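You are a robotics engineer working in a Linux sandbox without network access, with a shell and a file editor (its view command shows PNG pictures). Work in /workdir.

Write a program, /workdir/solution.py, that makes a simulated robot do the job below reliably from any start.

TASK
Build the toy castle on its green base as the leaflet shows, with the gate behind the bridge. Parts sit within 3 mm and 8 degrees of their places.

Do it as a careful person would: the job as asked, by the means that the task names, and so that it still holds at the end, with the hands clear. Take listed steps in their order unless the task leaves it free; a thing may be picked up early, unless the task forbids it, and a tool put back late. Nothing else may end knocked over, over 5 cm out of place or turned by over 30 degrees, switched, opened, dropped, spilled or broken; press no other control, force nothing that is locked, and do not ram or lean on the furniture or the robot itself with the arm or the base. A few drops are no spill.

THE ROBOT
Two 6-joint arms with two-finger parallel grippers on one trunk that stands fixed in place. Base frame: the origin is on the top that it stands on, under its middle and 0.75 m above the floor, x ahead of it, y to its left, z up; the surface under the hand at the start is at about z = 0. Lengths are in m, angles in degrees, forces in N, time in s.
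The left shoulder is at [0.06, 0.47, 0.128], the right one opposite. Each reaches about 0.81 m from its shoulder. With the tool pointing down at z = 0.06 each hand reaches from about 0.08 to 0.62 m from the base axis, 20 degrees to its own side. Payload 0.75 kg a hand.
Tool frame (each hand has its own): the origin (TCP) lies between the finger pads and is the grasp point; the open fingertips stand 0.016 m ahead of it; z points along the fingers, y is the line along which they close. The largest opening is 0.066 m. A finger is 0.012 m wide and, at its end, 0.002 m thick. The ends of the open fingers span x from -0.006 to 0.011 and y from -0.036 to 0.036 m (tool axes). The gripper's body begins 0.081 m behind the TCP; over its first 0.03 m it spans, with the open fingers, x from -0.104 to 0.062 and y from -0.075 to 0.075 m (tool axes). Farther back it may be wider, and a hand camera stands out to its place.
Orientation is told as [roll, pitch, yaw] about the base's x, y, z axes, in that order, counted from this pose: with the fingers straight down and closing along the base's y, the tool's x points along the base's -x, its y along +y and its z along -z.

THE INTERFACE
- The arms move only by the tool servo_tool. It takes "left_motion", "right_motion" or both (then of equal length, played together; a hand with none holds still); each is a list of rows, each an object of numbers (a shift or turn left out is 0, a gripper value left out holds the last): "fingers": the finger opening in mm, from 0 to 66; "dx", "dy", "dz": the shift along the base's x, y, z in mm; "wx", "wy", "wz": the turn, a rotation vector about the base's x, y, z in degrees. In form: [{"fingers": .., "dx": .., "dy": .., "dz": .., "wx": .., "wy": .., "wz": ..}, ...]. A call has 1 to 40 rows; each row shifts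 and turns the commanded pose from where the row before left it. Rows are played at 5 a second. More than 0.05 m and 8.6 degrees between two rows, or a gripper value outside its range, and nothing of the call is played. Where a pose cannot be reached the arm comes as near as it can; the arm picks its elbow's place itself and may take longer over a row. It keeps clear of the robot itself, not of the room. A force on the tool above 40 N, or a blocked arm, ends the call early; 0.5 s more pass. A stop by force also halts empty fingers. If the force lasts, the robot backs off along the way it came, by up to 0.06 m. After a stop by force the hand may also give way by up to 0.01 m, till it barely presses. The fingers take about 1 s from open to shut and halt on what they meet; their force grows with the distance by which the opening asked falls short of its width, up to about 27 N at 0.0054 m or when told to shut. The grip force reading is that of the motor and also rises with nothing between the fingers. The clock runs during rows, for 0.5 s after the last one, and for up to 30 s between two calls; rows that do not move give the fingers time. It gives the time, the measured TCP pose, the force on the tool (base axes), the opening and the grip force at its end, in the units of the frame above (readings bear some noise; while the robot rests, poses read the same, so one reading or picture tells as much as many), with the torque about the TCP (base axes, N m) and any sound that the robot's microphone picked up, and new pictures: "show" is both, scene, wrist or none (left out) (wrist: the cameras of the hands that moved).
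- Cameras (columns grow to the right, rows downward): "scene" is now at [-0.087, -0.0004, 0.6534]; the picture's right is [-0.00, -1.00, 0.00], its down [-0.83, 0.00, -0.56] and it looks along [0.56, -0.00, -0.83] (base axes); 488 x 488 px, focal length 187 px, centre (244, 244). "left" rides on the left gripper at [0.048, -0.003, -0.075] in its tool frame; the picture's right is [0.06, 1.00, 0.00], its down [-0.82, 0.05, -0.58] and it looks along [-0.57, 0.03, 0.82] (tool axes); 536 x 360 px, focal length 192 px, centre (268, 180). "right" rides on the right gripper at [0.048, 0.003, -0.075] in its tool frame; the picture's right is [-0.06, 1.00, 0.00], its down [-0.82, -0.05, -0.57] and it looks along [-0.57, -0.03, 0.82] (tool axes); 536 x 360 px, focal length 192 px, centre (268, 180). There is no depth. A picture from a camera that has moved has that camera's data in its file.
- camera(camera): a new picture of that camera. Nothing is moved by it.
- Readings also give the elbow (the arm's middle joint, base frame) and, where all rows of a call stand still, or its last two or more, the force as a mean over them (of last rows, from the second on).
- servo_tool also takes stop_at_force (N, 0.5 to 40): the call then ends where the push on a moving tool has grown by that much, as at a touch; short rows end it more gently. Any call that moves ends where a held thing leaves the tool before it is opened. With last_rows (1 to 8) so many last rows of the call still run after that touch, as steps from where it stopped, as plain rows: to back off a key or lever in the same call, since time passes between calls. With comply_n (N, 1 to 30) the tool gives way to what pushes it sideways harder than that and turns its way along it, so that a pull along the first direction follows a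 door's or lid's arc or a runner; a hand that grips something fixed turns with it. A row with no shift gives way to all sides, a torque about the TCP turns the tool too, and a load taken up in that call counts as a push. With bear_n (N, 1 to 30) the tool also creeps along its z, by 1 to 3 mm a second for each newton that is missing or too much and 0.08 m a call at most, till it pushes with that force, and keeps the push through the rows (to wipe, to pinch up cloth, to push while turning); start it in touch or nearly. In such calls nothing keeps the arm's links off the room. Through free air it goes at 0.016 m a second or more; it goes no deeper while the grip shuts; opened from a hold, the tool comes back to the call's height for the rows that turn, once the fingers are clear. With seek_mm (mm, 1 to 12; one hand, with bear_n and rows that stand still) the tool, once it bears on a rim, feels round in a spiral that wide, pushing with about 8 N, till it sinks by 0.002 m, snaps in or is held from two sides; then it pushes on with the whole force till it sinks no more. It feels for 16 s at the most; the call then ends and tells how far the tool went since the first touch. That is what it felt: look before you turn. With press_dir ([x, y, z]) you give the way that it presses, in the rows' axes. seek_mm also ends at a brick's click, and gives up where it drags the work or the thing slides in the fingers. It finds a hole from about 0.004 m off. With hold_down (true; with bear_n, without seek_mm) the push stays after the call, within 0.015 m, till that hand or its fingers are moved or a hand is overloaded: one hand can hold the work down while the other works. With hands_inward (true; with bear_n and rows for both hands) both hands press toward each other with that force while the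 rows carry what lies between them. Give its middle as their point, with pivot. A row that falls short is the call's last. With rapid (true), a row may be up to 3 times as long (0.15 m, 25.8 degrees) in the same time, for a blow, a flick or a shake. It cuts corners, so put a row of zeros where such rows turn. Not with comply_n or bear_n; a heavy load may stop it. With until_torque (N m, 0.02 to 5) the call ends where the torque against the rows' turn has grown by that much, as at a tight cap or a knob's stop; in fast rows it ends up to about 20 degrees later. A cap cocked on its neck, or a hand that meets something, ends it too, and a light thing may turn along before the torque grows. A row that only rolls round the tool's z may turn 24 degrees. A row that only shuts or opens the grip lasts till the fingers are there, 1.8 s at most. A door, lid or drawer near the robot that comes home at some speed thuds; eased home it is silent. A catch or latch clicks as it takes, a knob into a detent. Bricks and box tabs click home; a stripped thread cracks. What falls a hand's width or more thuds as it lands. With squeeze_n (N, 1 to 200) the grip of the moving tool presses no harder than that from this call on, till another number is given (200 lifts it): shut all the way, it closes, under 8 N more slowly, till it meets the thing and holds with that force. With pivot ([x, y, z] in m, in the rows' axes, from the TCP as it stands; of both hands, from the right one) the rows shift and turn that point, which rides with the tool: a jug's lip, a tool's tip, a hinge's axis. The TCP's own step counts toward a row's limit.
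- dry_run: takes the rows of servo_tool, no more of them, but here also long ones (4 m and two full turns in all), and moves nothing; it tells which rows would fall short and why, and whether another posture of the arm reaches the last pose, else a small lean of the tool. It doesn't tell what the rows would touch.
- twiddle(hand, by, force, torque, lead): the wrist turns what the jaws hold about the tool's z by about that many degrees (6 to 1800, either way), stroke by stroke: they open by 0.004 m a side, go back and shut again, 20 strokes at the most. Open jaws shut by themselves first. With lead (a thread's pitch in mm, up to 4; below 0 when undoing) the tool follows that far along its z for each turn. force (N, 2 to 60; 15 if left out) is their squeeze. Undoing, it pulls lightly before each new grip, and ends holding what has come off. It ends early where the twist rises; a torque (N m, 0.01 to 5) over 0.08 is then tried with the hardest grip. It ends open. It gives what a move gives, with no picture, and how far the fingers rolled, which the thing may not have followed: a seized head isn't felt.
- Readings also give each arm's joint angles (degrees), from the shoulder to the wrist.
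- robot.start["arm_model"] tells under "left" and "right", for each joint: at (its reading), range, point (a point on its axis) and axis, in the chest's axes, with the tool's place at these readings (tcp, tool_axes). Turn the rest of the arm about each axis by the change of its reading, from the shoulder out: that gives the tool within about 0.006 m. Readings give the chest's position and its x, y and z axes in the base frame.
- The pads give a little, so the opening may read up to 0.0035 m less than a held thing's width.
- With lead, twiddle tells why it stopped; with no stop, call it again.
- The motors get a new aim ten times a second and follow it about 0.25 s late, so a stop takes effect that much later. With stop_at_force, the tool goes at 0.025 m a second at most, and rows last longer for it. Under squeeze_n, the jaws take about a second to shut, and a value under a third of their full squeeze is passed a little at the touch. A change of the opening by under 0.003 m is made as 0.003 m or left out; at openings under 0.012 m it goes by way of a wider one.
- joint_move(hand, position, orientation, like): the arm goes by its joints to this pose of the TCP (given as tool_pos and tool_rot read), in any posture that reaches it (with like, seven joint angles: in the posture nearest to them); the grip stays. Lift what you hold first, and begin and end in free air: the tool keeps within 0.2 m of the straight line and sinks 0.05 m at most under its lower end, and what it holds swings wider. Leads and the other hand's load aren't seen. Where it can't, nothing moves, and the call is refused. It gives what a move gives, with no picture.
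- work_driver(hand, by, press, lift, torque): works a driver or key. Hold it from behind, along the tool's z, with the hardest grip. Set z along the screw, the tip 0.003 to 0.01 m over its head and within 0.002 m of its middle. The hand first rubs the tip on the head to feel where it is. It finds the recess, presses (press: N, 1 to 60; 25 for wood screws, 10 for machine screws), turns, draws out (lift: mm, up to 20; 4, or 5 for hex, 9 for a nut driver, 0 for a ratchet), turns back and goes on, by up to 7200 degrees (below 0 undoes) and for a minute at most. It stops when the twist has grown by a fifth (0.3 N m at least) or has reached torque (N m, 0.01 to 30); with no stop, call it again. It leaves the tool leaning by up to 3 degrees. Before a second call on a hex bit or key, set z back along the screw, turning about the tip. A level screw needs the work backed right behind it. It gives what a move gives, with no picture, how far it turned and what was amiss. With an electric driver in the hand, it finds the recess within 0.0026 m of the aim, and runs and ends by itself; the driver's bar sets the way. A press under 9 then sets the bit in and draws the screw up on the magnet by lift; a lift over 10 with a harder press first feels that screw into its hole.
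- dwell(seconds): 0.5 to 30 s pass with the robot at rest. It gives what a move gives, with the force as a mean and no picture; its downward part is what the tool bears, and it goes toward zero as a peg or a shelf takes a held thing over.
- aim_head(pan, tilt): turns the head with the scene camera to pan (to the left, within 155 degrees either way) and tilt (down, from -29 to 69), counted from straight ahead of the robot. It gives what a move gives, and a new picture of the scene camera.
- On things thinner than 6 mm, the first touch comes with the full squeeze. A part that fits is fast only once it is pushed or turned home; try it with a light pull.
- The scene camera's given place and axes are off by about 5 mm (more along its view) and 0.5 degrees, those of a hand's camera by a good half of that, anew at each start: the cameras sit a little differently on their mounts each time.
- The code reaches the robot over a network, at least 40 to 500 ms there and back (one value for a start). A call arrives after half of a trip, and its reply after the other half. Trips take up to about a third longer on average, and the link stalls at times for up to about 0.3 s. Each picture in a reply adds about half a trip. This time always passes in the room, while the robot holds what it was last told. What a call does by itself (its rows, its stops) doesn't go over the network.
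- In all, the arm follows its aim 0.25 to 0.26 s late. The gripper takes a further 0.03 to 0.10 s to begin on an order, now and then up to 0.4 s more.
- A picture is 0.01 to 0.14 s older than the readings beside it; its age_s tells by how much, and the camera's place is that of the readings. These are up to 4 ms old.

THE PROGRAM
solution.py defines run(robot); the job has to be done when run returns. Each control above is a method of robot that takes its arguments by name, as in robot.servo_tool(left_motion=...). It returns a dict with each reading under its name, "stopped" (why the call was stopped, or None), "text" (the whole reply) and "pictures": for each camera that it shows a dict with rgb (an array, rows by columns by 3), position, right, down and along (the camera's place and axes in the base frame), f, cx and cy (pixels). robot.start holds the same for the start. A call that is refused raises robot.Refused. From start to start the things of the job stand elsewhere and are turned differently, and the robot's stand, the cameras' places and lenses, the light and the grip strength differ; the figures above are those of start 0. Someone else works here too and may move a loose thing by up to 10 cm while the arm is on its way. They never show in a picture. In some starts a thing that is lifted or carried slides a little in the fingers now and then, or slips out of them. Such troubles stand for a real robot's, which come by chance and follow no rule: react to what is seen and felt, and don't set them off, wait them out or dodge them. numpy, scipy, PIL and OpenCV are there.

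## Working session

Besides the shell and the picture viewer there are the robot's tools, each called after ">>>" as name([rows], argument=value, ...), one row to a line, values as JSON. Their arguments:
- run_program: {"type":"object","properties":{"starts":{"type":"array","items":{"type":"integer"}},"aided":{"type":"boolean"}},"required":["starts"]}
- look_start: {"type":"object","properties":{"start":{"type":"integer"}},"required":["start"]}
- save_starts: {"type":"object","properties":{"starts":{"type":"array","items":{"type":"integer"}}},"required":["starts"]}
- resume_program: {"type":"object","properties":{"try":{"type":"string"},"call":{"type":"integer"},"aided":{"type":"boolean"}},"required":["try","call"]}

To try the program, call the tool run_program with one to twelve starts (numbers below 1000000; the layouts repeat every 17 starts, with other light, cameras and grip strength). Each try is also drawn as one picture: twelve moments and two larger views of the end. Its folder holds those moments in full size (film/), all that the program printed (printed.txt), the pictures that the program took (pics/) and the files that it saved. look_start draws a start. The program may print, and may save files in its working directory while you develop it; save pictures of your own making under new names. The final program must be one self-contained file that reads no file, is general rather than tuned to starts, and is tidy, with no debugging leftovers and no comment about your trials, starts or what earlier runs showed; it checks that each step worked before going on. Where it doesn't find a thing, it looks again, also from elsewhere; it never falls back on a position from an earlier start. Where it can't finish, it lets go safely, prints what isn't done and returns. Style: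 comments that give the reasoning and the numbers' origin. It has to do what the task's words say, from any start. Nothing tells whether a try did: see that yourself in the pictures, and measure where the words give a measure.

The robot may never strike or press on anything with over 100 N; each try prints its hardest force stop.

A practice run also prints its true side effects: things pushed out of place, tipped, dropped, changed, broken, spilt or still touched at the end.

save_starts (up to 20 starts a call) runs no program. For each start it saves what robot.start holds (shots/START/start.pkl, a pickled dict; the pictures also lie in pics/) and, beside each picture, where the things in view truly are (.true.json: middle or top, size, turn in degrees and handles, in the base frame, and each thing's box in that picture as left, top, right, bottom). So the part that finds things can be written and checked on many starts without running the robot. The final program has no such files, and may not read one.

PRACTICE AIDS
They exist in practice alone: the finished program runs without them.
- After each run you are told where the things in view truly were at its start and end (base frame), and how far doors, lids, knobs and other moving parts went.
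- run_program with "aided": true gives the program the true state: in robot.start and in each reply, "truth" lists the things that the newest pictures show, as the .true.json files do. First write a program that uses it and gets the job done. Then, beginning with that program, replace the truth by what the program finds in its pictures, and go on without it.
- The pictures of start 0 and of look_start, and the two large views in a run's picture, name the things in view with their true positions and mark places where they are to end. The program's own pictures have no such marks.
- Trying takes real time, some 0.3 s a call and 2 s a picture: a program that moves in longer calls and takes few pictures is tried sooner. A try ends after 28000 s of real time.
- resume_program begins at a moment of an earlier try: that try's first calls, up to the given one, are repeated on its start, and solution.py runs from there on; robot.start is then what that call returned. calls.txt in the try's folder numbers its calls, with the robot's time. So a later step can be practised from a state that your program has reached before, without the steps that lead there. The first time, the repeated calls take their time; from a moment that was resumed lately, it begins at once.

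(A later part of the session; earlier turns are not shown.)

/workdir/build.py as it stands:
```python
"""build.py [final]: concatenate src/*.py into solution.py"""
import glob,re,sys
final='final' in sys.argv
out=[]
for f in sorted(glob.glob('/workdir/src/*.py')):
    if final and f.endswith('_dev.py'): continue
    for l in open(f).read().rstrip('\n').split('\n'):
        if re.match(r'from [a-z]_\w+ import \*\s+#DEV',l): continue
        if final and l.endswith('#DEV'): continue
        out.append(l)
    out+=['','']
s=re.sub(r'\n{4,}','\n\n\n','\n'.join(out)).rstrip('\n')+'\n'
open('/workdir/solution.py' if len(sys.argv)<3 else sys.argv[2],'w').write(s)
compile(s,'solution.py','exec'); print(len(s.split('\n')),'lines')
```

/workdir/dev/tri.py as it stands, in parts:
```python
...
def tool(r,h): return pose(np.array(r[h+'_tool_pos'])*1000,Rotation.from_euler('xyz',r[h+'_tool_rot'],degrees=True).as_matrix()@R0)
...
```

```bash
cd /workdir && sed -n 1420,1860p tmp/final.py
```

```text
            tint = max(tint_of(thing, view, others) for view in views)
            if fit.quality(thing) > 0.55 and fit.shows(thing) and tint > 0.5 and not any(map(thing.overlaps, others)):
                thing.merit = fit.evidence(thing)
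                found.append(thing)
        if found:
            self.parts.append(max(found, key=lambda thing: thing.merit))

    def head_views(self):
        """A picture from the head, and for as long as more are asked for, others with it turned."""
        for aim in (None, (15, 48), (-15, 64), (0, 56)):
            reply = self.robot.aim_head(pan=aim[0], tilt=aim[1]) if aim else self.robot.camera(camera="scene")
            view = View(reply["pictures"]["scene"], camera_pose(reply["pictures"]["scene"]))
            view.hidden |= view.cover([body for arm in self.arms for body in arm.parts(arm.T, arm.opening)], 0)
            yield view

    def find_base(self):
        """Find the base, and the leaflet that the arms must keep clear of."""
        for view in self.head_views():
            found = search("base", 1, view, cells((140, 530), (-192.5, 193)), upright("base"), ())
            self.base = found[0] if found else self.base
            known = [self.base] if self.base else []
            found = search("leaflet", 1, view, cells((415, 640), (-220, 220)), upright("leaflet"), known)
            self.leaflet = found[0] if found else self.leaflet
            if self.base and self.leaflet:
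                break
        if not self.base:
            raise Trouble("the base is not to be seen")

    def follow_base(self):
        """Find the base again with all that is built on it, which someone may have moved."""
        castle = [thing for thing in [self.base, *self.parts] if self.base in thing.line()]
        for view, reach in zip(self.head_views(), (40, 60, 60, 80)):
            if pin_down(view, self.base, castle, (), spread((reach, reach, 0.02, 0.02, 0.02, 8))):
                return
        raise Trouble("the base is not to be seen")


# ---------------------------------------------------------------------------------------------
# Planning: which hand takes which part how, and by which way it goes.
# ---------------------------------------------------------------------------------------------

Move = collections.namedtuple("Move", "cost arm part grip goal")

X, Y, _ = np.eye(3)
FLATS = [polar(1, angle) for angle in (30, 90, 150)]
ASKEW = [turn(angle, 0, 0) @ Y for angle in (-16, 16)]
ROUGH = 5  # the cost of a hold that is not exact enough to build with

# Where the fingertips bear, the directions in which they may close, the width there and a cost.
# They bear near the middle of the weight and low enough for a cap to fit between the fingers.
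# Rough holds only serve to set a part down elsewhere, when it is hemmed in or has fallen over.
# The flag is taken 20 degrees askew, so that the camera sees its pennant beside the pole. A roof is
# as wide as its slope makes it at that height, and its narrow upper faces give the worst hold.
WALL_HOLDS = [((0, 0, 43), ASKEW, 11.8, ROUGH), *(((x, 0, 30), [Y], 11.8, ROUGH) for x in (-30, 30)),
              *(((x, 0, 29), [UP], 58, ROUGH) for x in (-30.4, 30.4))]
HOLDS = {
    "tower": [((0, 0, 40), [Y], 52.1, 0), ((0, 0, 64.5), FLATS, 44.75, ROUGH),
              *((turn(0, 0, a) @ [3.4, rib, 36], [polar(1, a)], 58.85, ROUGH) for a in (-30, 30) for rib in (-8, 8))],
    "gate": [((0, 0, 41), [Y], 11.8, 0), *WALL_HOLDS],
    "battlement": [((0, 0, 36), [Y], 11.8, 0), *WALL_HOLDS, *(((x, 0, 29), [UP], 58, ROUGH) for x in (-10.15, 10.15))],
    "keep": [((0, 0, 84), FLATS, 34.2, 0)],
    "bridge": [((0, 0, 9.5), [Y], 43.6, 0), *(((0, y, 10), [X], 56, ROUGH) for y in (-19, 19))],
    "turret": [((0, 0, 16), FLATS, 52.2, 0)],
    "flag": [((0, 0, 11), [polar(1, a) for a in (70, 110)], 14.5, 0),
             ((0, 0, 11), [polar(1, a) for a in (-50, -30, -10, 10, 30, 50, 90)], 14.5, ROUGH)],
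    "roof": [((0, 0, 30), FLATS, 53, 0), ((0, 0, 42), FLATS, 45, 0), ((0, 0, 54), FLATS, 37, 3)],
}
WIDER = 16.0                 # the fingers open by this much more than the part is wide
STEEPEST = 0.45              # the fingers point down at least so much: they lean by 63 degrees at most
MARGIN = 16.0                # clearance on the way, where the arm trails its command by some mm
NEIGHBOURHOOD = 180.0        # a part this near to another may be in the way of the hand that takes that
JOINT_STEPS = np.array([3.5, 3.0, 4.0, 7.0, 6.0, 7.5])  # degrees a row: about 0.17 m/s at full stretch


class Grip:
    """T is the tool's pose in the part's frame; `back` takes the fingertips well clear of the part."""

    def __init__(self, shape, T, width, cost=0):
        self.T, self.width, self.cost = T, width, cost
        self.opening = min(width + WIDER, WIDEST)
        self.back = max(55, TIP[2] + 20 - carry(inverse(T), shape.corners)[:, 2].min())


def grip_of(arm):
    """The grip in which this hand has its part by now."""
    return Grip(arm.held.shape, inverse(arm.held.T) @ arm.T, arm.opening)


@functools.cache
def grips(kind):
    """Each hold, with the hand turned about the closing direction and either way round. With the
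    fingers 4 mm less deep, it also serves for a part that lies low on the table, unless that is round."""
    part, shorts, found = Body(np.eye(4), SHAPES[kind]), [0] if kind == "flag" else [0, 4], []
    for point, directions, width, cost in HOLDS[kind]:
        for closing, flip, pitch, short in itertools.product(directions, (1, -1), np.arange(-180, 180, 7.5), shorts):
            across = unit(np.cross(flip * closing, -UP if abs(closing[2]) < 0.5 else Y))
            R = np.c_[across, flip * closing, np.cross(across, flip * closing)] @ turn(0, pitch, 0)
            T = pose(point - R @ (TIP + short * UP), R)
            squash = 4 if directions is ASKEW else 1  # a wall that is taken askew gives way
            if part.gap(Body(T, GRIPPER)) > 6 and min(map(part.gap, fingers_at(T, width))) > -squash:
                found.append(Grip(part.shape, T, width, max(cost, ROUGH) + 1 if short else cost))
    return found


def backed(T, distance):
    return T @ pose((0, 0, -distance))


def clearance(bodies, obstacles):
    return min(min([body.lowest(), *map(body.gap, obstacles)]) for body in bodies)


@functools.cache
def leeway(kind):
    """By how much a part may be left tilted: 20 degrees short of where it would tip over."""
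    return min(tipping(kind, np.eye(4)).min() - 20, 25)


def eased(kind, T, grip):
    """A squat part may be left a little tilted, where the hand would else lean by over 45 degrees.
    It rocks back from that, and is far from tipping over."""
    along = (T @ grip.T)[:3, 2]
    tilt = min(180 - lean_of(T @ grip.T) - 45, leeway(kind))
    if tilt <= 0 or lean_of(T) > 1:
        return T
    foot = carry(T, SHAPES[kind].corners[SHAPES[kind].corners[:, 2] == 0])
    return nudge(np.r_[0, 0, 0, tilt * unit(np.cross(UP, along))], foot[(foot @ along).argmax()]) @ T


@functools.cache
def ladder(kind):
    """The ways of resting, ranked by how many moves it takes to stand the part up from there: one
    grip must suit both ends of a move. With each rung come the grips that can leave a part so."""
    def suited(T):
        tools = {grip: eased(kind, T, grip) @ grip.T for grip in grips(kind)}
        return {grip for grip, tool in tools.items() if tool[2, 2] < -STEEPEST
                and min(Body(tool, GRIPPER).lowest() - 4, clearance(fingers_at(tool, grip.opening), ())) > 3}

    rungs, others = [([np.eye(4)], suited(np.eye(4)))], [(T, suited(T)) for T in rests(kind)[1:]]
    while near := [(T, suit) for T, suit in others if suit & rungs[-1][1] and tipping(kind, T).min() > 6.5]:
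        others = [(T, suit) for T, suit in others if not suit & rungs[-1][1]]
        rungs.append(([T for T, _ in near], set().union(*(suit for _, suit in near))))
    return rungs


class Stand:
    """A pose at which a part is taken or left, and what each arm and grip costs there. The hand
    comes and goes backward along its fingers, and upward by `rise` with the part."""

    def __init__(self, scene, part, T, rise=30.0, without=(), easy=False):
        self.part, self.T, self.rise, self.easy = part, T, rise, easy
        self.obstacles = [body for body in scene.standing() if body is not part and body not in without]
        self.strain, self.crowding = functools.cache(self.strain), functools.cache(self.crowding)

    def pose(self, grip):
        return eased(self.part.kind, self.T, grip) if self.easy else self.T

    def strain(self, arm, grip):
        tool = self.pose(grip) @ grip.T
        if tool[2, 2] > -STEEPEST:
            return np.inf
        # Leaning away from its camera, the hand sees the part's side and what is under it.
        pitch, roll = np.degrees(np.arcsin(-tool[2, :2]))
        cost = ((pitch - (8 if self.part.kind in ("gate", "battlement") else 20)) / 25) ** 2 + abs(roll) / 30
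        cost += (lean_of(self.pose(grip)) - lean_of(self.T)) / 2.5
        for T in (tool, shifted(tool, self.rise * UP), backed(tool, grip.back)):
            q = arm.joints_for(T)
            if arm.spare(q) < 3:
                return np.inf
            cost += 2 * np.exp(-arm.spare(q) / 10) + (q[3] / 120) ** 2
        return cost

    def crowding(self, arm, grip):
        tool = self.pose(grip) @ grip.T
        least = arm.own_gap(tool, grip.opening)
        for T in (tool, *(backed(tool, share * grip.back) for share in (0.5, 1)),
                  *(shifted(tool, share * self.rise * UP) for share in (0.5, 1))):
            bodies = arm.parts(T, grip.opening)
            # Only the fingertips may come as near as 3 mm to the table.
            least = min(least, clearance(bodies, self.obstacles), bodies[0].lowest() - 4)
            if least < 3:
                return np.inf
        return 4 * max(0, 1 - least / 14) ** 2


class Planner:
    def __init__(self, scene):
        self.scene = scene
        self.tried = collections.Counter()  # a grip that has failed on a part costs more next time

    def move(self, start, ends=(None,), among=None):
        """The best way from one stand to any of some others in one go, by a fine grip or by one of
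        those given. With no ends, it is the best way to take the part. Clearances take long to
        check, so that is left out for moves that cannot be the best any more."""
        part, options = start.part, []
        for arm, grip in itertools.product(self.scene.arms, grips(part.kind)):
            if (grip.cost < ROUGH if among is None else grip in among) and start.strain(arm, grip) < np.inf:
                cost = grip.cost + 2 * self.tried[part, arm, grip] + start.strain(arm, grip)
                options += [(cost + (end.strain(arm, grip) if end else 0), arm, grip, end) for end in ends]
        best = Move(np.inf, None, part, None, None)
        for cost, arm, grip, end in sorted(options, key=lambda option: option[0]):
            for stand in filter(None, (start, end)):
                cost += stand.crowding(arm, grip) if cost < best.cost else 0
            if cost < best.cost:
                best = Move(cost, arm, part, grip, end and end.pose(grip))
        return best

    def free_stands(self, part, postures, shun=None):
        """Poses on the table with room for the part and a hand, spot by spot, the nearest first."""
        others = [body for body in self.scene.standing() if body is not part]
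        spots = grid(np.arange(110, 471, 20), span(440, 20), [0])
        if shun:
            spots = spots[np.linalg.norm(spots - shun.middle(), axis=1) > NEIGHBOURHOOD]
        room = np.full(len(spots), 70.0)
        for body, height in itertools.product(others, (5, 45)):
            room = np.minimum(room, body.shape.distance(carry(inverse(body.T), spots + height * UP)))
        merits = np.where(room > 40, 4 * room - np.linalg.norm(spots - part.middle(), axis=1), -np.inf)
        for spot in spots[peaks(spots, merits, 50, 60)]:
            poses = [pose(spot, yaw=yaw) @ posture for posture in postures
                     for yaw in range(0, REPEAT[part.kind] if lean_of(posture) < 1 else 360, 20)]
            poses = [T for T in poses if min(map(Body(T, part.shape).gap, others)) > 20]
            yield [Stand(self.scene, part, T, easy=True) for T in poses]

    def detour(self, start, ends=(), shun=None):
        """Where no one move will do: set the part down so that one will, or as near to upright as can be."""
        part, onward = start.part, functools.partial(self.move, ends=ends) if ends else None
        best = Move(np.inf, None, part, None, None)
        for postures, suited in ladder(part.kind):
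            least, finds = self.move(start, among=suited).cost, 0
            for stands in self.free_stands(part, postures, shun) if least < np.inf else ():
                options = [(self.move(start, [stand], suited), stand) for stand in stands]
                for move, stand in sorted(options, key=lambda option: option[0].cost):
                    if move.cost < best.cost and onward:
                        move = move._replace(cost=move.cost + onward(stand).cost)
                    best = min(best, move, key=lambda move: move.cost)
                finds += best.cost < np.inf
                if best.cost < least + 2 + 2 * finds:  # the longer the search, the less choosy
                    break
            if best.cost < np.inf or is_standing(part):
                break
            onward = functools.partial(self.move, among=suited)
        return best

    def make_room(self, start, built):
        """For a part that its neighbours hem in: a move that takes the worst of them away. If it has
        fallen into the castle, that is taken down again as far as it must be, the last part first."""
        scene, part, every = self.scene, start.part, set(grips(start.part.kind))
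        hardship = self.move(start, among=every).cost

        def gain(others):
            return min(hardship, 30) - min(self.move(Stand(scene, part, part.T, without=others), among=every).cost, 30)

        distances = {other: norm(other.middle() - part.middle()) for other in scene.parts if not other.parent}
        near = [other for other, distance in distances.items() if 0 < distance < NEIGHBOURHOOD]
        if hardship > ROUGH + 3 and gain(near) > 3:
            culprits = sorted(near, key=lambda other: distances[other] / 100 - gain([other]))
        else:
            culprits = built[-1:] if hardship == np.inf and gain(near + built) > 3 else []
        moves = (self.detour(Stand(scene, other, other.T), shun=part) for other in culprits)
        return next((move for move in moves if move.cost < np.inf), None)

    def resting_place(self, arm):
        """A pose on the table at which this hand can leave what it holds, upright if it can be."""
        grip = grip_of(arm)
        for postures, _ in ladder(arm.held.kind):
            postures = [T for T in postures if (eased(arm.held.kind, T, grip) @ grip.T)[2, 2] < -STEEPEST]
            for stands in self.free_stands(arm.held, postures):
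                for stand in sorted(stands, key=lambda stand: stand.strain(arm, grip)):
                    if stand.strain(arm, grip) < 15 and stand.crowding(arm, grip) < 2.5:
                        return stand.pose(grip)
        return None


def raised(arm, T, height):
    """Joint angles for this pose lifted to a height, and drawn toward the shoulder as far as the
    reach demands. A wrist that cannot keep the hand's direction stays as it is."""
    wrist, inward = arm.joints_for(T)[3:], unit((arm.shoulder - T[:3, 3]) * [1, 1, 0])
    options = [arm.joints_for(shifted(T, max(0, height - T[2, 3]) * UP + pull * inward)) for pull in range(0, 150, 15)]
    options += [np.r_[q[:3], wrist] for q in options]
    return next((q for q in options if arm.spare(q) > 3 and np.abs(q[3:] - wrist).max() < 90), arm.joints_for(T))


def gaps_at(arm, T, obstacles):
    """Clearances of the arm and its load, with the tool at T: to the table and to each obstacle."""
    bodies = arm.parts(T, arm.opening)
    if arm.held:
        bodies.append(Body(T @ inverse(arm.T) @ arm.held.T, arm.held.shape))
    return np.array([min(body.lowest() for body in bodies), *(min(map(other.gap, bodies)) for other in obstacles)])


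def in_the_open(arm, T, obstacles):
    """The lowest pose straight over this one that is well clear of everything, or else the clearest."""
    best = (-np.inf, T)
    for option in (shifted(T, rise * UP) for rise in range(0, 161, 10)):
        if arm.spare(arm.joints_for(option)) < 2 or best[0] >= MARGIN:
            break
        gap = gaps_at(arm, option, obstacles).min()
        best = (gap, option) if gap > best[0] + 1 else best
    return best[1]


def route(arm, goal, obstacles):
    """A way to the goal by straight lines in the joints, as low as it can be, so that what slips
    does not fall far. Near its ends, where the hand is close to things on purpose, it only has to
    draw away from them."""
    def ways():
        yield []
        middle = arm.truly((arm.q + arm.joints_for(goal)) / 2)
        across = unit(np.cross(goal[:3, 3] - arm.T[:3, 3], UP))
        for rise, swerve in sorted(grid(range(0, 300, 15), span(180, 60)), key=lambda pair: pair[0] + abs(pair[1]) / 3):
            corners = [arm.T, shifted(middle, swerve * across), goal] if swerve else [arm.T, goal]
            yield [raised(arm, T, min(arm.T[2, 3], goal[2, 3]) + rise) for T in corners]
        for _ in range(200):
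            yield [raised(arm, T, chance.uniform(100, 400)) + chance.normal(0, 3 * JOINT_STEPS)
                   for T in (arm.T, middle, goal)]

    def is_clear(q):
        T = arm.truly(q)
        needs = [end_gaps + 0.15 * norm(T[:2, 3] - end[:2, 3]) - 3 for end, end_gaps in ends]
        return (gaps_at(arm, T, obstacles) >= np.minimum(MARGIN, np.minimum(*needs))).all()

    ends, chance = [(T, gaps_at(arm, T, obstacles)) for T in (arm.T, goal)], np.random.default_rng(0)
    for corners in ways():
        if min(map(arm.spare, corners), default=1) > 0:
            qs = [arm.q, *corners, arm.joints_for(goal)]
            path = np.vstack([np.linspace(a, b, int(np.abs((b - a) / JOINT_STEPS).max()) + 2)[1:]
                              for a, b in zip(qs, qs[1:])])
            if all(map(is_clear, chance.permutation(path))):
                return list(map(arm.truly, path))
    raise Trouble(f"the {arm.side} arm finds no clear way")


# ---------------------------------------------------------------------------------------------
# The job.
# ---------------------------------------------------------------------------------------------

class Place:
    """Where a part belongs, in the base's frame, and the heights over that at which it has to find
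    a peg or a slot. `on` are the places that hold it."""

    def __init__(self, kind, T, entries, on=()):
        self.kind, self.T, self.entries, self.on = kind, T, entries, on
        self.part = None

    def is_wall(self):
        return len(self.on) == 2


def leaflet_steps():
    """The leaflet's steps 2 to 9. Within a step, what is farthest from the hand goes in first."""
    def storey(kind, height, entry, under):
        return {a: Place(kind, pose(polar(STUD_CIRCLE, a, height), yaw=a + 180), [entry], under and [under[a]])
                for a in (0, 240, 120)}

    def wall(kind, a, b):
        return Place(kind, pose((towers[a].T[:3, 3] + towers[b].T[:3, 3]) / 2, yaw=(a + b) / 2 + 90),
                     [TOWER_SHOULDER, 55.3], [towers[a], towers[b]])

    towers = storey("tower", PLATE, 12.1, ())
    turrets = storey("turret", PLATE + TOWER_SHOULDER, 8.2, towers)
    roofs = storey("roof", PLATE + TOWER_SHOULDER + TURRET_CAP, 24, turrets)
    keep = Place("keep", pose((0, 0, PLATE)), [14.2])
    return [*towers.values(), wall("gate", 120, 240), wall("battlement", 240, 0), wall("battlement", 0, 120), keep,
            Place("bridge", pose((np.mean(PINS), 0, PLATE)), [10]), *turrets.values(),
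            Place("flag", pose((0, 0, PLATE + KEEP_CAP), yaw=-90), [12.1], [keep]), roofs[120], roofs[0], roofs[240]]


SLOTS = [polar(29, angle) for angle in (-30, 30)]  # their middles, in a tower's frame

# Views of the table for the left hand, mirrored for the right: x, y, heading and pitch. They are
# high enough to pass over any part, and turn the wrist enough to tell its joints' zeros apart.
VIEWPOINTS = [(300, 110, -60, 10), (220, 120, 5, 0), (400, 230, -10, 0), (260, 290, 40, -10),
              (140, 220, -20, -10), (330, 400, -100, -5), (290, 250, -140, 5)]

# N: many times a part's weight, and far from harming it. A roof is a wedge between the fingers: a
# light squeeze may let it slide and a hard one drive it out, so after a slip the other is tried.
SQUEEZE, ROOF_SQUEEZES = 20.0, (18.0, 12.0)
JOSTLED = (1.5, 1.5, 0.05, 0.05, 0.05, 3)  # doubt in the pose of a part that has settled on its peg
TRIES = 10      # at one peg or slot, or at finding a move that the robot allows
PATIENCE = 10   # troubles with no more parts in place than before; a vain search counts thrice
STEPS = 150     # moves in all: 15 parts, some twice, and room for taking the castle down again


class NotFound(Trouble):
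    """The whole table has been searched in vain."""


def hand_pose(arm, x, y, z, heading=0, pitch=0):
    return pose((x, arm.sign * y, z), turn(0, 0, arm.sign * heading) @ turn(0, -pitch, 0) @ DOWN)


class Job:
    def __init__(self, robot):
        self.scene, self.places = Scene(robot), leaflet_steps()
        self.planner = Planner(self.scene)
        self.arms = self.scene.arms
        self.chance = np.random.default_rng(0)
        self.mishaps, self.unloading, self.roof_slips = (Trouble, robot.Refused), None, 0

    # Getting about

    def make_way(self, arm):
        self.park(self.arms[arm is self.arms[0]])

    def travel(self, arm, goal):
        self.make_way(arm)
        self.cross(arm, goal)

    def cross(self, arm, goal):
        """Rise into the open and go over to the goal, or to where it is open above the goal."""
        obstacles = self.scene.obstacles(arm) + self.scene.halos(arm)
        start = in_the_open(arm, arm.T, obstacles)
        if start[2, 3] > arm.T[2, 3]:
            arm.glide(start, 12)
        arm.follow(route(arm, in_the_open(arm, goal, obstacles), obstacles))

    def park(self, arm):
        home = hand_pose(arm, 250, 420, 270)
        if norm(offset(arm.T, home)) > 40:
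            self.cross(arm, home)
            arm.anchor()

    # Looking

    def viewpoints(self):
        return [(arm, hand_pose(arm, x, y, 235, *turned)) for arm in self.arms for x, y, *turned in VIEWPOINTS]

    def viewpoints_round(self, point, away=125):
        """Up to four poses from which a hand's camera sees this point between the fingers."""
        found = []
        for arm in sorted(self.arms, key=lambda arm: norm(arm.shoulder - point)):
            for swing in (0, 60, -60):
                heading = yaw_of((point - arm.shoulder)[:, None]) + swing
                R = turn(0, 0, heading) @ turn(0, -15, 0) @ DOWN
                T = pose(point + polar(-away, heading, max(120, 200 - point[2])), R)
                if arm.spare(arm.joints_for(T)) > 4:
                    found.append((arm, T))
        return found[:4]

    def tour(self, viewpoints, touched=None):
        """Look from each of these poses that can be reached."""
```

```bash
cd /workdir && sed -n 1860,2275p tmp/final.py
```

```text
        """Look from each of these poses that can be reached."""
        for arm, T in viewpoints:
            try:
                self.travel(arm, T)
            except Trouble as trouble:
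                print(f"A viewpoint is left out: {trouble}.")
                arm.anchor()
            else:
                if arm.opening < WIDEST - 4:
                    arm.set_fingers(WIDEST)
                yield arm, *self.scene.look(arm, touched)

    def survey(self):
        """Both hands go over their halves of the table. That also teaches them their flaws."""
        scene = self.scene
        scene.find_base()
        for arm, view, _ in self.tour(self.viewpoints()):
            scene.find(arm, view, lying=False)
        scene.parts = [part for part in scene.parts if part.merit >= SURE or part.kind in scene.missing(SURE)]

    def sweep(self, viewpoints):
        """Search the view from each of these poses, till nothing is missing; returns the views. One
        picture leaves a fallen part's distance and turn in doubt, so a find is seen from more sides."""
        scene, views = self.scene, []
        for arm, view, _ in self.tour(viewpoints):
            views.append(view)
            for part in scene.find(arm, view, lying=True):
                sides = self.viewpoints_round(part.middle())[:3]
                more = [view for _, view, _ in self.tour(sides, {part: spread(LYING)})]
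                scene.parts = [other for other in scene.parts if other is not part]
                scene.study(part.kind, [view, *more], part.middle(), 35, [part.T])
            if not scene.missing():
                break
        return views

    def hunt(self):
        """Look for what is missing: round where it last was, down into the castle, then all over.
        It may also have dropped onto its own peg."""
        scene, castle = self.scene, self.scene.base.T[:3, 3]
        for centre, away in [*((part.middle() * [1, 1, 0], 125) for part in scene.lost[-3:]), (castle, 30)]:
            views = self.sweep(self.viewpoints_round(centre + self.chance.normal(0, (10, 10, 0)), away))
            for kind in scene.missing() if views else ():
                seats = [self.seat(place) for place in self.places if place.kind == kind and not place.part]
                scene.study(kind, views, centre, 150, [T @ pose(yaw=yaw) for T in seats for yaw in range(0, 60, 15)])
            if not scene.missing():
                break
        else:
            scatter = (20, 20, 5, 0, 0, 12)  # a search that is done again must not give the same pictures
            far = [(arm, nudge(self.chance.normal(0, scatter), T[:3, 3]) @ T) for arm, T in self.viewpoints()]
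            centre = scene.lost[0].middle() if scene.lost else castle
            self.sweep(sorted(far, key=lambda viewpoint: norm(viewpoint[1][:2, 3] - centre[:2])))
        if scene.missing():
            raise NotFound(f"not to be found: {', '.join(scene.missing())}")
        scene.lost = []

    def take_stock(self):
        """Know where all parts are. A loose one that has come to sit in an empty place counts as built."""
        scene = self.scene
        if scene.missing():
            self.hunt()
        for place, part in itertools.product(self.places, scene.parts):
            if not (place.part or part.parent) and self.sits_well(place, part):
                part.T = settled(part.kind, part.T, place.T[2, 3])
                self.install(part, place)

    # Places

    def built(self):
        return [place.part for place in self.places if place.part]

    def install(self, part, place):
        """Count a part as built."""
        part.parent, part.home, place.part = self.scene.base, place.T[:3, 3], part

    def reopen(self, part):
        """Count a part as loose again."""
        for place in self.places:
            if place.part is part:
                place.part = part.parent = None

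    def sits_well(self, place, part):
        """Whether the part is within the task's 3 mm, and its 8 degrees less the doubt in the pictures."""
        errors = [offset(self.scene.base.T @ place.T @ twin, part.T) for twin in twins(place.kind)]
        return part.kind == place.kind and norm(errors[0][:3]) < 3 and min(norm(error[3:]) for error in errors) < 5.5

    def confirm(self, place, views):
        """See that a part sits in its place, with more views from other sides if need be. If it does
        not, it is a loose part again. One that is hidden from all sides is left as it is."""
        scene, part = self.scene, place.part
        more = self.tour(self.viewpoints_round(part.middle()), {part: spread(JOSTLED)})
        for news in itertools.chain([[]], ([view] for _, view, _ in more)):
            views += news
            found, quality = scene.refit(part, views)
            if quality > (0.55 if len(views) < 4 else 0.48) and self.sits_well(place, found):
                return True
        if quality:
            self.reopen(part)
            part.T, view = found.T, max(views, key=lambda view: len(view.edge_points(part, scene.standing())[0]))
            if quality < 0.7 and not pin_down(view, part, [part], scene.standing(), spread((3, 3, 5, 5, 5, 5)), 0.65):
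                scene.forget(part)
        return not quality

    def inspect(self):
        """Look at the castle from both sides, and more closely at what does not show well, from the
        top down. What bears a part that sits well must sit well, too, and a wall cannot get out of
        its slots while its towers stand. Returns what is out of place."""
        scene, wrong = self.scene, []
        viewpoints = dict(reversed(self.viewpoints_round(carry(scene.base.T, 50 * UP))))
        views = [view for _, view, _ in self.tour(viewpoints.items())]
        for place in sorted(reversed(self.places), key=Place.is_wall):
            borne = [other for other in self.places if other.part and place in other.on]
            if place.is_wall() and all(tower.part for tower in place.on) or not all(map(Place.is_wall, borne)):
                continue
            if place.part and place.kind == "tower" and not borne:  # its slots may have been hidden so far
                face(place.part, views, scene.standing(), scene.doubt(place.part))
            if place.part and not self.confirm(place, views):
                wrong.append(place.kind)
        return wrong

    def seat(self, place):
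        """The pose to aim at. Pegs and slots have about 1 mm of play, so it follows the parts that
        hold it, as far as it must."""
        T = self.scene.base.T @ place.T
        under = [holder.part.T if holder.part else self.seat(holder) for holder in place.on]
        if place.is_wall():
            slots = [min(carry(tower, SLOTS), key=lambda slot: norm(slot - T[:3, 3])) for tower in under]
            along = (slots[0] - slots[1]) * np.sign((slots[0] - slots[1]) @ T[:3, 0])
            return pose([*((slots[0] + slots[1]) / 2)[:2], T[2, 3]], yaw=np.degrees(np.arctan2(along[1], along[0])))
        if under:
            aside = (under[0][:3, 3] - T[:3, 3]) * [1, 1, 0]
            twist = offset(T, under[0])[5] / 2 if place.kind == "turret" else 0
            return shifted(T, aside - unit(aside) * min(norm(aside), 0.5)) @ pose(yaw=twist)
        return T

    # Handling

    def approach(self, move):
        """Bring the open fingers round the part, with a look at each stage. They open wider than
        they must where there is room."""
        scene, arm, part, grip = self.scene, move.arm, move.part, move.grip
        expected, others = part.T, [body for body in scene.standing() if body is not part]

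        def room(opening):
            return min(clearance(arm.parts(part.T @ grip.T, opening), others), arm.own_gap(part.T @ grip.T, opening))

        self.travel(arm, backed(part.T @ grip.T, grip.back))
        wide = min(grip.opening + WIDER, WIDEST)
        arm.set_fingers(wide if room(wide) > min(8, room(grip.opening) - 0.5) else grip.opening)
        if arm.miss(backed(part.T @ grip.T, grip.back)) > 15:
            scene.look(arm)
        for distance, limit, tolerance in (grip.back, 25, 2), (0, 8, 1.2):
            if scene.missing() or norm(offset(expected, part.T)) > 12 or room(arm.opening) < 1.5:
                raise Trouble(f"things are not where they were, near the {part.kind}")
            arm.glide(backed(part.T @ grip.T, distance), 15, free=distance > 0)
            view, qualities = scene.look(arm)
            tint = tint_of(part, view, others) if is_standing(part) else 1
            if part in scene.parts and (qualities.get(part, 0) < 0.45 or tint < 0.25):
                scene.forget(part)
            if part not in scene.parts or arm.miss(backed(part.T @ grip.T, distance)) > limit:
                raise Trouble(f"the {part.kind} is not where the fingers are to shut")
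            arm.settle(backed(part.T @ grip.T, distance), tolerance)

    def take(self, move):
        """Shut the fingers on the part and lift it."""
        arm, part, grip = move.arm, move.part, move.grip
        self.approach(move)
        arm.set_fingers(0, squeeze_n=ROOF_SQUEEZES[self.roof_slips % 2] if part.kind == "roof" else SQUEEZE)
        if abs(arm.opening - grip.width) > 4.5:  # the pads give by up to 3.5 mm
            arm.set_fingers(grip.opening)
            arm.glide(backed(arm.T, grip.back), 15)
            raise Trouble(f"the fingers have not shut on the {part.kind} as they should")
        # The pads have centred and squared it; along them it is where it was seen.
        off = offset(np.eye(4), inverse(arm.T) @ part.T @ grip.T) * [1, 0, 1, 0, 1, part.kind == "flag"]
        part.T, part.parent = arm.T @ as_pose(off) @ inverse(grip.T), arm
        arm.held = part
        arm.glide(shifted(arm.T, 30 * UP), 10)

    def put(self, arm, seat, entries, under=()):
        """Lower the held part to the pose that seat() gives, on the things `under` it. The arm is soft:
        where the part lands on a rim, it stays behind its command and presses with only 2 to 4 N."""
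        part, scene, hover = arm.held, self.scene, entries[0] + 4
        # A part that has sunk by 7 mm has found its peg or slot. On the table nothing can catch.
        stages, slack = [entry - 7 for entry in entries if entry > 20], 3.5 if entries[0] else 7
        aside, touched = np.zeros(3), {}

        def above(height):
            return shifted(seat(), height * UP + aside) @ inverse(part.T) @ arm.T

        def look():
            view, qualities = scene.look(arm, touched)
            if qualities.get(part, 0) < 0.42:
                raise Trouble(f"the {part.kind} is not in the fingers as it was")
            for thing in under:  # one that is mostly hidden, and grey against grey, cannot be judged
                in_sight = view.edge_points(thing, [part, *scene.standing()])[3].sum() > 250
                if in_sight and qualities.get(thing, 1) < (0.42 if thing is scene.base else 0.2):
                    raise Trouble(f"the {thing.kind} is not where it was")

        def has_room():
            """Whether the hand, as it holds the part by now, can go down there and open."""
            others = [body for body in scene.standing() if body is not part]
            hands = (arm.parts(above(height), arm.opening + WIDER - 2) for height in (0, hover / 2))
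            return min(clearance(hand, others) for hand in hands) > 0.5

        def line_up():
            """Bring it over its place, till a look finds it there."""
            for count in range(4):
                look()
                if not has_room():
                    raise Trouble(f"the {part.kind} has slid too far in the fingers")
                near = count and arm.miss(above(hover)) < 3
                arm.settle(above(hover), 0.9 if count else 2.5, carry(inverse(arm.T), part.T[:3, 3]))
                if near:
                    break

        def sinks_to(height):
            """Lower it and look. If it is held up but not cocked, draw it a little past the middle."""
            past = np.zeros(3)
            for _ in range(2):
                arm.glide(shifted(above(height), past), 4, free=False)
                look()
                error = offset(shifted(seat(), height * UP), part.T)
                if error[2] < slack or norm(error[3:5]) > 6:
                    break
                past = -np.clip(error[:3], -1.5, 1.5) * [1, 1, 0]
            return error[2] < slack and norm(error[3:5]) < slack

        def slides_home():
            arm.glide(above(0), 4, free=False)
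            return arm.T[2, 3] - above(0)[2, 3] < 7

        self.travel(arm, above(hover + 15))
        for attempt in range(TRIES):
            line_up()
            caught = next((height for height in stages or [0] if not sinks_to(height)), None)
            if caught is None and (not stages or slides_home()):
                return
            # The pictures may be off by most of a mm. A wall that has met a tower's shoulder is raised
            # at that end, and is next aimed away from it. Other misses are not told apart.
            if len(stages) > 1 and caught == stages[0]:
                aside = aside + 0.7 * np.tanh(offset(seat(), part.T)[3:] @ seat()[:3, 1] / 2) * seat()[:3, 0]
            else:
                aside = aside / 2 + self.chance.normal(0, 0.08 * (attempt + 1), 3) * [1, 1, 0]
            touched[scene.base] = spread((1.5, 1.5, 0.02, 0.02, 0.02, 0.7))
            # Cocked on a peg, it would take that along. So it is righted as it rises, where there is room.
            rise = max(0, Body(seat(), part.shape).lowest() + hover + 8 - part.lowest())
            arm.glide(above(hover + 8) if has_room() else shifted(arm.T, rise * UP), 10, free=False)
        raise Trouble(f"the {part.kind} does not go in")

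    def let_go(self, arm, floor=0.0):
        """Open the fingers, so that the part sinks the last bit to this height, and draw them back."""
        part, grip = arm.held, grip_of(arm)
        arm.set_fingers(grip.opening)
        part.T, part.parent, arm.held = settled(part.kind, part.T, floor), None, None
        arm.glide(backed(arm.T, grip.back), 15)

    def set_down(self, arm, T):
        part = arm.held
        self.put(arm, lambda: T, [0])
        self.let_go(arm)
        self.scene.look(arm, {part: 4 * self.scene.doubt(part)})

    def feel_down(self, arm):
        """For a part that cannot be made out in the fingers, or has no good place to go: lower the
        hand, over a free spot if it can be, until it stays behind its command, and let go."""
        part, scene = arm.held, self.scene
        with contextlib.suppress(*self.mishaps):
            spot = next(stands[0].T for stands in self.planner.free_stands(part, [np.eye(4)], scene.base) if stands)
            self.travel(arm, pose([*spot[:2, 3], 130], arm.T[:3, :3]))
        goal = arm.T
        with contextlib.suppress(*self.mishaps):
            while arm.T[2, 3] - goal[2, 3] < 5 and clearance(arm.parts(goal, WIDEST), scene.obstacles(arm)) > 8:
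                goal = shifted(goal, -5 * UP)
                arm.glide(goal, 5, free=False)
        scene.forget(part)
        self.let_go(arm)

    def choose(self, place):
        """The next move toward filling this place, and whether it ends there. Like parts are
        shared out among the places that are left so that all of them come easiest."""
        scene, planner = self.scene, self.planner
        for part in sorted(scene.parts, key=lambda part: -part.middle()[2]):
            if not part.parent and (not is_standing(part) or part.gap(scene.base) < 10):  # it has fallen
                start = Stand(scene, part, part.T)
                move = planner.detour(start)
                return move.cost > 30 and planner.make_room(start, self.built()) or move, False
        places = [other for other in self.places if other.kind == place.kind and not other.part]
        starts = [Stand(scene, part, part.T) for part in scene.parts if part.kind == place.kind and not part.parent]
        ends = [[Stand(scene, starts[0].part, self.seat(other) @ twin, other.entries[0] + 20)
                 for twin in twins(place.kind)] for other in places]
        moves = [[planner.move(start, stands) for stands in ends] for start in starts]
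        costs = [[min(move.cost, 15) for move in row] for row in moves]
        shares = itertools.permutations(range(len(starts)))
        first = min(shares, key=lambda share: sum(costs[n][m] for m, n in enumerate(share[:len(places)])))[0]
        if costs[first][0] < 15:
            return moves[first][0], True
        return planner.make_room(starts[first], []) or planner.detour(starts[first], ends[0]), False

    def is_allowed(self, move):
        """Ask the robot about both ends of a move before a part is touched."""
        self.make_way(move.arm)
        move.arm.set_fingers(move.grip.opening)
        return all(move.arm.can_reach([shifted(T, 30 * UP), shifted(T, -2 * UP), backed(T, move.grip.back)])
                   for T in (move.part.T @ move.grip.T, move.goal @ move.grip.T))

    def fill(self, place):
        """One move toward filling this place."""
        for _ in range(TRIES):
            move, direct = self.choose(place)
            if move.cost == np.inf or self.is_allowed(move):
                break
            self.planner.tried[move.part, move.arm, move.grip] += 10
        if move.cost == np.inf:
            self.scene.forget(move.part)  # it may be a chance likeness, or lie otherwise than it seemed
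            raise Trouble(f"no way is found to take the {move.part.kind}")
        arm, part = move.arm, move.part
        twin = inverse(self.seat(place)) @ move.goal
        self.planner.tried[part, arm, move.grip] += 1
        self.reopen(part)
        self.take(move)
        if direct:
            under = [self.scene.base, *(holder.part for holder in place.on)]
            self.put(arm, lambda: self.seat(place) @ twin, place.entries, under)
            if part.kind == "tower":  # pushed outward on their studs, towers leave the walls 1 mm more room
                arm.glide(shifted(arm.T, 0.5 * UP - 3 * part.T[:3, 0]), 1, free=False)
            self.let_go(arm, place.T[2, 3])
            self.install(part, place)
            if not self.confirm(place, [self.scene.look(arm, {part: spread(JOSTLED)})[0]]):
                raise Trouble(f"the {part.kind} has not stayed in its place")
        else:
            self.scene.look(arm)
            self.set_down(arm, move.goal)

    # The whole

    def unload(self, arm):
        """Set down what this hand holds, or note that it has slipped out."""
        scene, part = self.scene, arm.held
        self.roof_slips += part.kind == "roof"
        arm.set_fingers(0)
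        if arm.opening < 1:
            scene.forget(part)
            arm.held = None
        elif scene.look(arm)[1].get(part, 0) < 0.5:
            self.feel_down(arm)
        elif norm(offset(part.T, settled(part.kind, part.T))) < 5:  # it has slid back onto the table
            self.let_go(arm)
        elif self.unloading is part or (T := self.planner.resting_place(arm)) is None:
            self.feel_down(arm)
        else:
            self.unloading = part  # should this fail, it is not tried twice
            self.set_down(arm, T)
        self.unloading = None

    def free_hands(self):
        """Leave nothing in the hands, and take them aside."""
        for arm in self.arms:
            arm.anchor()
            if arm.held:
                self.unload(arm)
        for arm in sorted(self.arms, key=lambda arm: abs(arm.T[1, 3])):
            self.park(arm)

    def step(self, shaken):
        """Do the next thing that is to be done, and return whether there was any. After a trouble,
        nothing is taken for granted."""
        scene = self.scene
        if shaken:
            self.free_hands()
            if scene.base:
                scene.follow_base()
            else:
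                self.survey()
            if self.built():
                with contextlib.suppress(NotFound):  # a part that is not known may hide others
                    self.take_stock()
                self.inspect()
        self.take_stock()
        if place := next((place for place in self.places if not place.part), None):
            self.fill(place)
        elif wrong := self.inspect():
            raise Trouble(f"out of place: {', '.join(wrong)}")
        else:
            self.free_hands()
        return bool(place)

    def give_up(self):
        """Leave nothing in the hands. If there is no better way, a part goes down where it is."""
        with contextlib.suppress(*self.mishaps):
            self.free_hands()
        for arm in self.arms:
            with contextlib.suppress(*self.mishaps):
                if arm.held:
                    self.feel_down(arm)
                    self.park(arm)
        print("Not done:", ", ".join(place.kind for place in self.places if not place.part) or "the last check")

    def build(self, shaken=True):
        troubles = collections.Counter()  # by the number of parts that are in place
        for _ in range(STEPS):
            try:
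                if not self.step(shaken):
                    print("The castle is built.")
                    return
                shaken = False
            except Exception as trouble:  # whatever it is, the hands must not be left as they are
                print(f"Trouble: {trouble}.")
                shaken = True
                troubles[len(self.built())] += 3 if isinstance(trouble, NotFound) else 1
                if max(troubles.values()) > PATIENCE:
                    break
        self.give_up()


def run(robot):
    Job(robot).build()
```

```bash
cd /workdir && cat dev/rs.py && python dev/rs.py 26 | tail -30; cat dev/chk.py; ls runs | tail -14
```

```text
import glob,re,collections,sys
tab=collections.defaultdict(lambda:[0,0,[]])
for f in sorted(glob.glob('/workdir/runs/0*/trace.txt')):
    if int(f.split('/')[3][:3])<int(sys.argv[1]): continue
    cur=None
    for l in open(f):
        m=re.search(r'MOVE (\w+) lean (\d+)>(\d+) start pitch \[ *([-\d.]+).*\] w ([\d.]+) (\w+)',l)
        if m:
            cur=(m.group(1),m.group(5),'lying' if int(m.group(2))>5 else '')+((round(float(m.group(4))/7.5)*7.5,) if m.group(1)=='roof' and int(m.group(2))<5 else ()); tab[cur][0]+=1
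        if cur and 'TROUBLE' in l:
            if 'left the tool' in l or 'not in the fingers' in l: tab[cur][1]+=1; tab[cur][2].append(f.split('/')[3][9:]+':'+''.join(re.findall(r'row (\d+)',l)))
            cur=None
for k,v in sorted(tab.items()): print(k,v)
('battlement', '11.8', '') [177, 0, []]
('battlement', '11.8', 'lying') [1, 0, []]
('bridge', '43.6', '') [60, 0, []]
('bridge', '43.6', 'lying') [1, 0, []]
('flag', '14.5', '') [80, 0, []]
('flag', '14.5', 'lying') [1, 0, []]
('gate', '11.8', '') [61, 0, []]
('gate', '11.8', 'lying') [2, 0, []]
('gate', '58', 'lying') [2, 0, []]
('keep', '34.2', '') [58, 0, []]
('keep', '34.2', 'lying') [4, 0, []]
('roof', '37', '', 30.0) [12, 4, ['19:6', '20:6', '26:5', '27:27']]
('roof', '37', 'lying') [1, 0, []]
('roof', '45', '', 15.0) [32, 6, ['115:6', '134:5', '135:4', '135:16', '137:1', '145:6']]
('roof', '45', '', 22.5) [86, 4, ['20:9', '113:23', '113:7', '127:26']]
('roof', '45', '', 30.0) [57, 1, ['138:6']]
('roof', '45', '', 37.5) [1, 0, []]
('roof', '45', 'lying') [1, 0, []]
('roof', '53', '', 15.0) [2, 0, []]
('roof', '53', '', 22.5) [2, 0, []]
('roof', '53', 'lying') [5, 0, []]
('tower', '44.75', '') [1, 0, []]
('tower', '52.1', '') [187, 1, ['140:']]
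('tower', '52.1', 'lying') [5, 0, []]
('turret', '52.2', '') [179, 0, []]
('turret', '52.2', 'lying') [2, 0, []]
"""check a 'truly, at the end' line from stdin or a run's last truth: worst offsets"""
import sys,re,numpy as np
def check(line):
    T=re.findall(r'([a-z ]+) middle \[([^\]]*)\], turned (-?[\d.]+)',line); T=[(n.strip().split()[-1],1000*np.array(eval(p)),float(y)) for n,p,y in T]
    b=[t for t in T if t[0]=='base'][0]; R=lambda a:np.array([[np.cos(np.radians(a)),-np.sin(np.radians(a))],[np.sin(np.radians(a)),np.cos(np.radians(a))]])
    by=b[2]+90; P=lambda r,a:R(a)@[r,0]; out=[]
    for n,p,y in T:
        l=R(-by)@(p[:2]-b[1][:2]); y-=by
        if n=='tower': l=l-R(y)@[3.5,1.5]; opts=[(P(85,a),47,a+150,360) for a in (0,120,240)]
        elif n=='turret': opts=[(P(85,a),108.5,90,60) for a in (0,120,240)]
        elif n=='roof': opts=[(P(85,a),168.5,0,60) for a in (0,120,240)]
        elif n=='gate': opts=[(P(42.5,180),41,90,180)]
        elif n=='battlement': opts=[(P(42.5,a),41,a+90,180) for a in (60,300)]
        elif n=='keep': opts=[(P(0,0),82,90,60)]
        elif n=='bridge': opts=[(P(80,180),20.7,90,180)]
        elif n=='flag': l=l-R(y)@[9.5,0]; opts=[(P(0,0),175,-90,360)]
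        else: continue
        c,z,yy,m=min(opts,key=lambda o:np.linalg.norm(o[0]-l))
        out.append((n,np.hypot(np.linalg.norm(c-l),p[2]-z),abs((y-yy+m/2)%m-m/2)))
    d=max(out,key=lambda o:o[1]); a=max(out,key=lambda o:o[2])
    return f"{len(out)} parts; worst {d[1]:.1f} mm ({d[0]}), {a[2]:.0f} deg ({a[0]})"
if __name__=='__main__':
    for line in sys.stdin:
        if 'middle' in line: print(check(line))
041_start133
041_start134
042_start132
042_start135
042_start136
042_start137
042_start138
042_start139
042_start140
042_start141
042_start142
042_start143
042_start144
042_start145
```

```bash
cd /workdir && cp -r src old/src_ctx13 && python - <<'E'
p='src/g_plan.py'
s=open(p).read()
s=s.replace('''        # Leaning away from its camera, the hand sees the part's side and what is under it.
        pitch, roll = np.degrees(np.arcsin(-tool[2, :2]))
        cost = ((pitch - (8 if self.part.kind in ("gate", "battlement") else 20)) / 25) ** 2 + abs(roll) / 30
''','''        pitch, roll = np.degrees(np.arcsin(-tool[2, :2]))
        cost = ((pitch - PITCHES.get(self.part.kind, 20)) / 25) ** 2 + abs(roll) / 30
''')
s=s.replace('''WIDER = 16.0   ''','''# Leaning away from its camera, by 20 degrees as a rule, the hand sees the part's side and what is
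# under it. It comes more steeply between the towers, and has its best hold on a roof well aslant.
PITCHES = {"gate": 8, "battlement": 8, "roof": 32}
WIDER = 16.0   ''')
open(p,'w').write(s)
E
diff old/src_ctx13/g_plan.py src/g_plan.py; python build.py; ls drop.txt resume.txt
```

```text
33a34,36
> # Leaning away from its camera, by 20 degrees as a rule, the hand sees the part's side and what is
> # under it. It comes more steeply between the towers, and has its best hold on a roof well aslant.
> PITCHES = {"gate": 8, "battlement": 8, "roof": 32}
128d130
<         # Leaning away from its camera, the hand sees the part's side and what is under it.
130c132
<         cost = ((pitch - (8 if self.part.kind in ("gate", "battlement") else 20)) / 25) ** 2 + abs(roll) / 30
---
>         cost = ((pitch - PITCHES.get(self.part.kind, 20)) / 25) ** 2 + abs(roll) / 30
2447 linesls: cannot access 'drop.txt': No such file or directory
ls: cannot access 'resume.txt': No such file or directory
```

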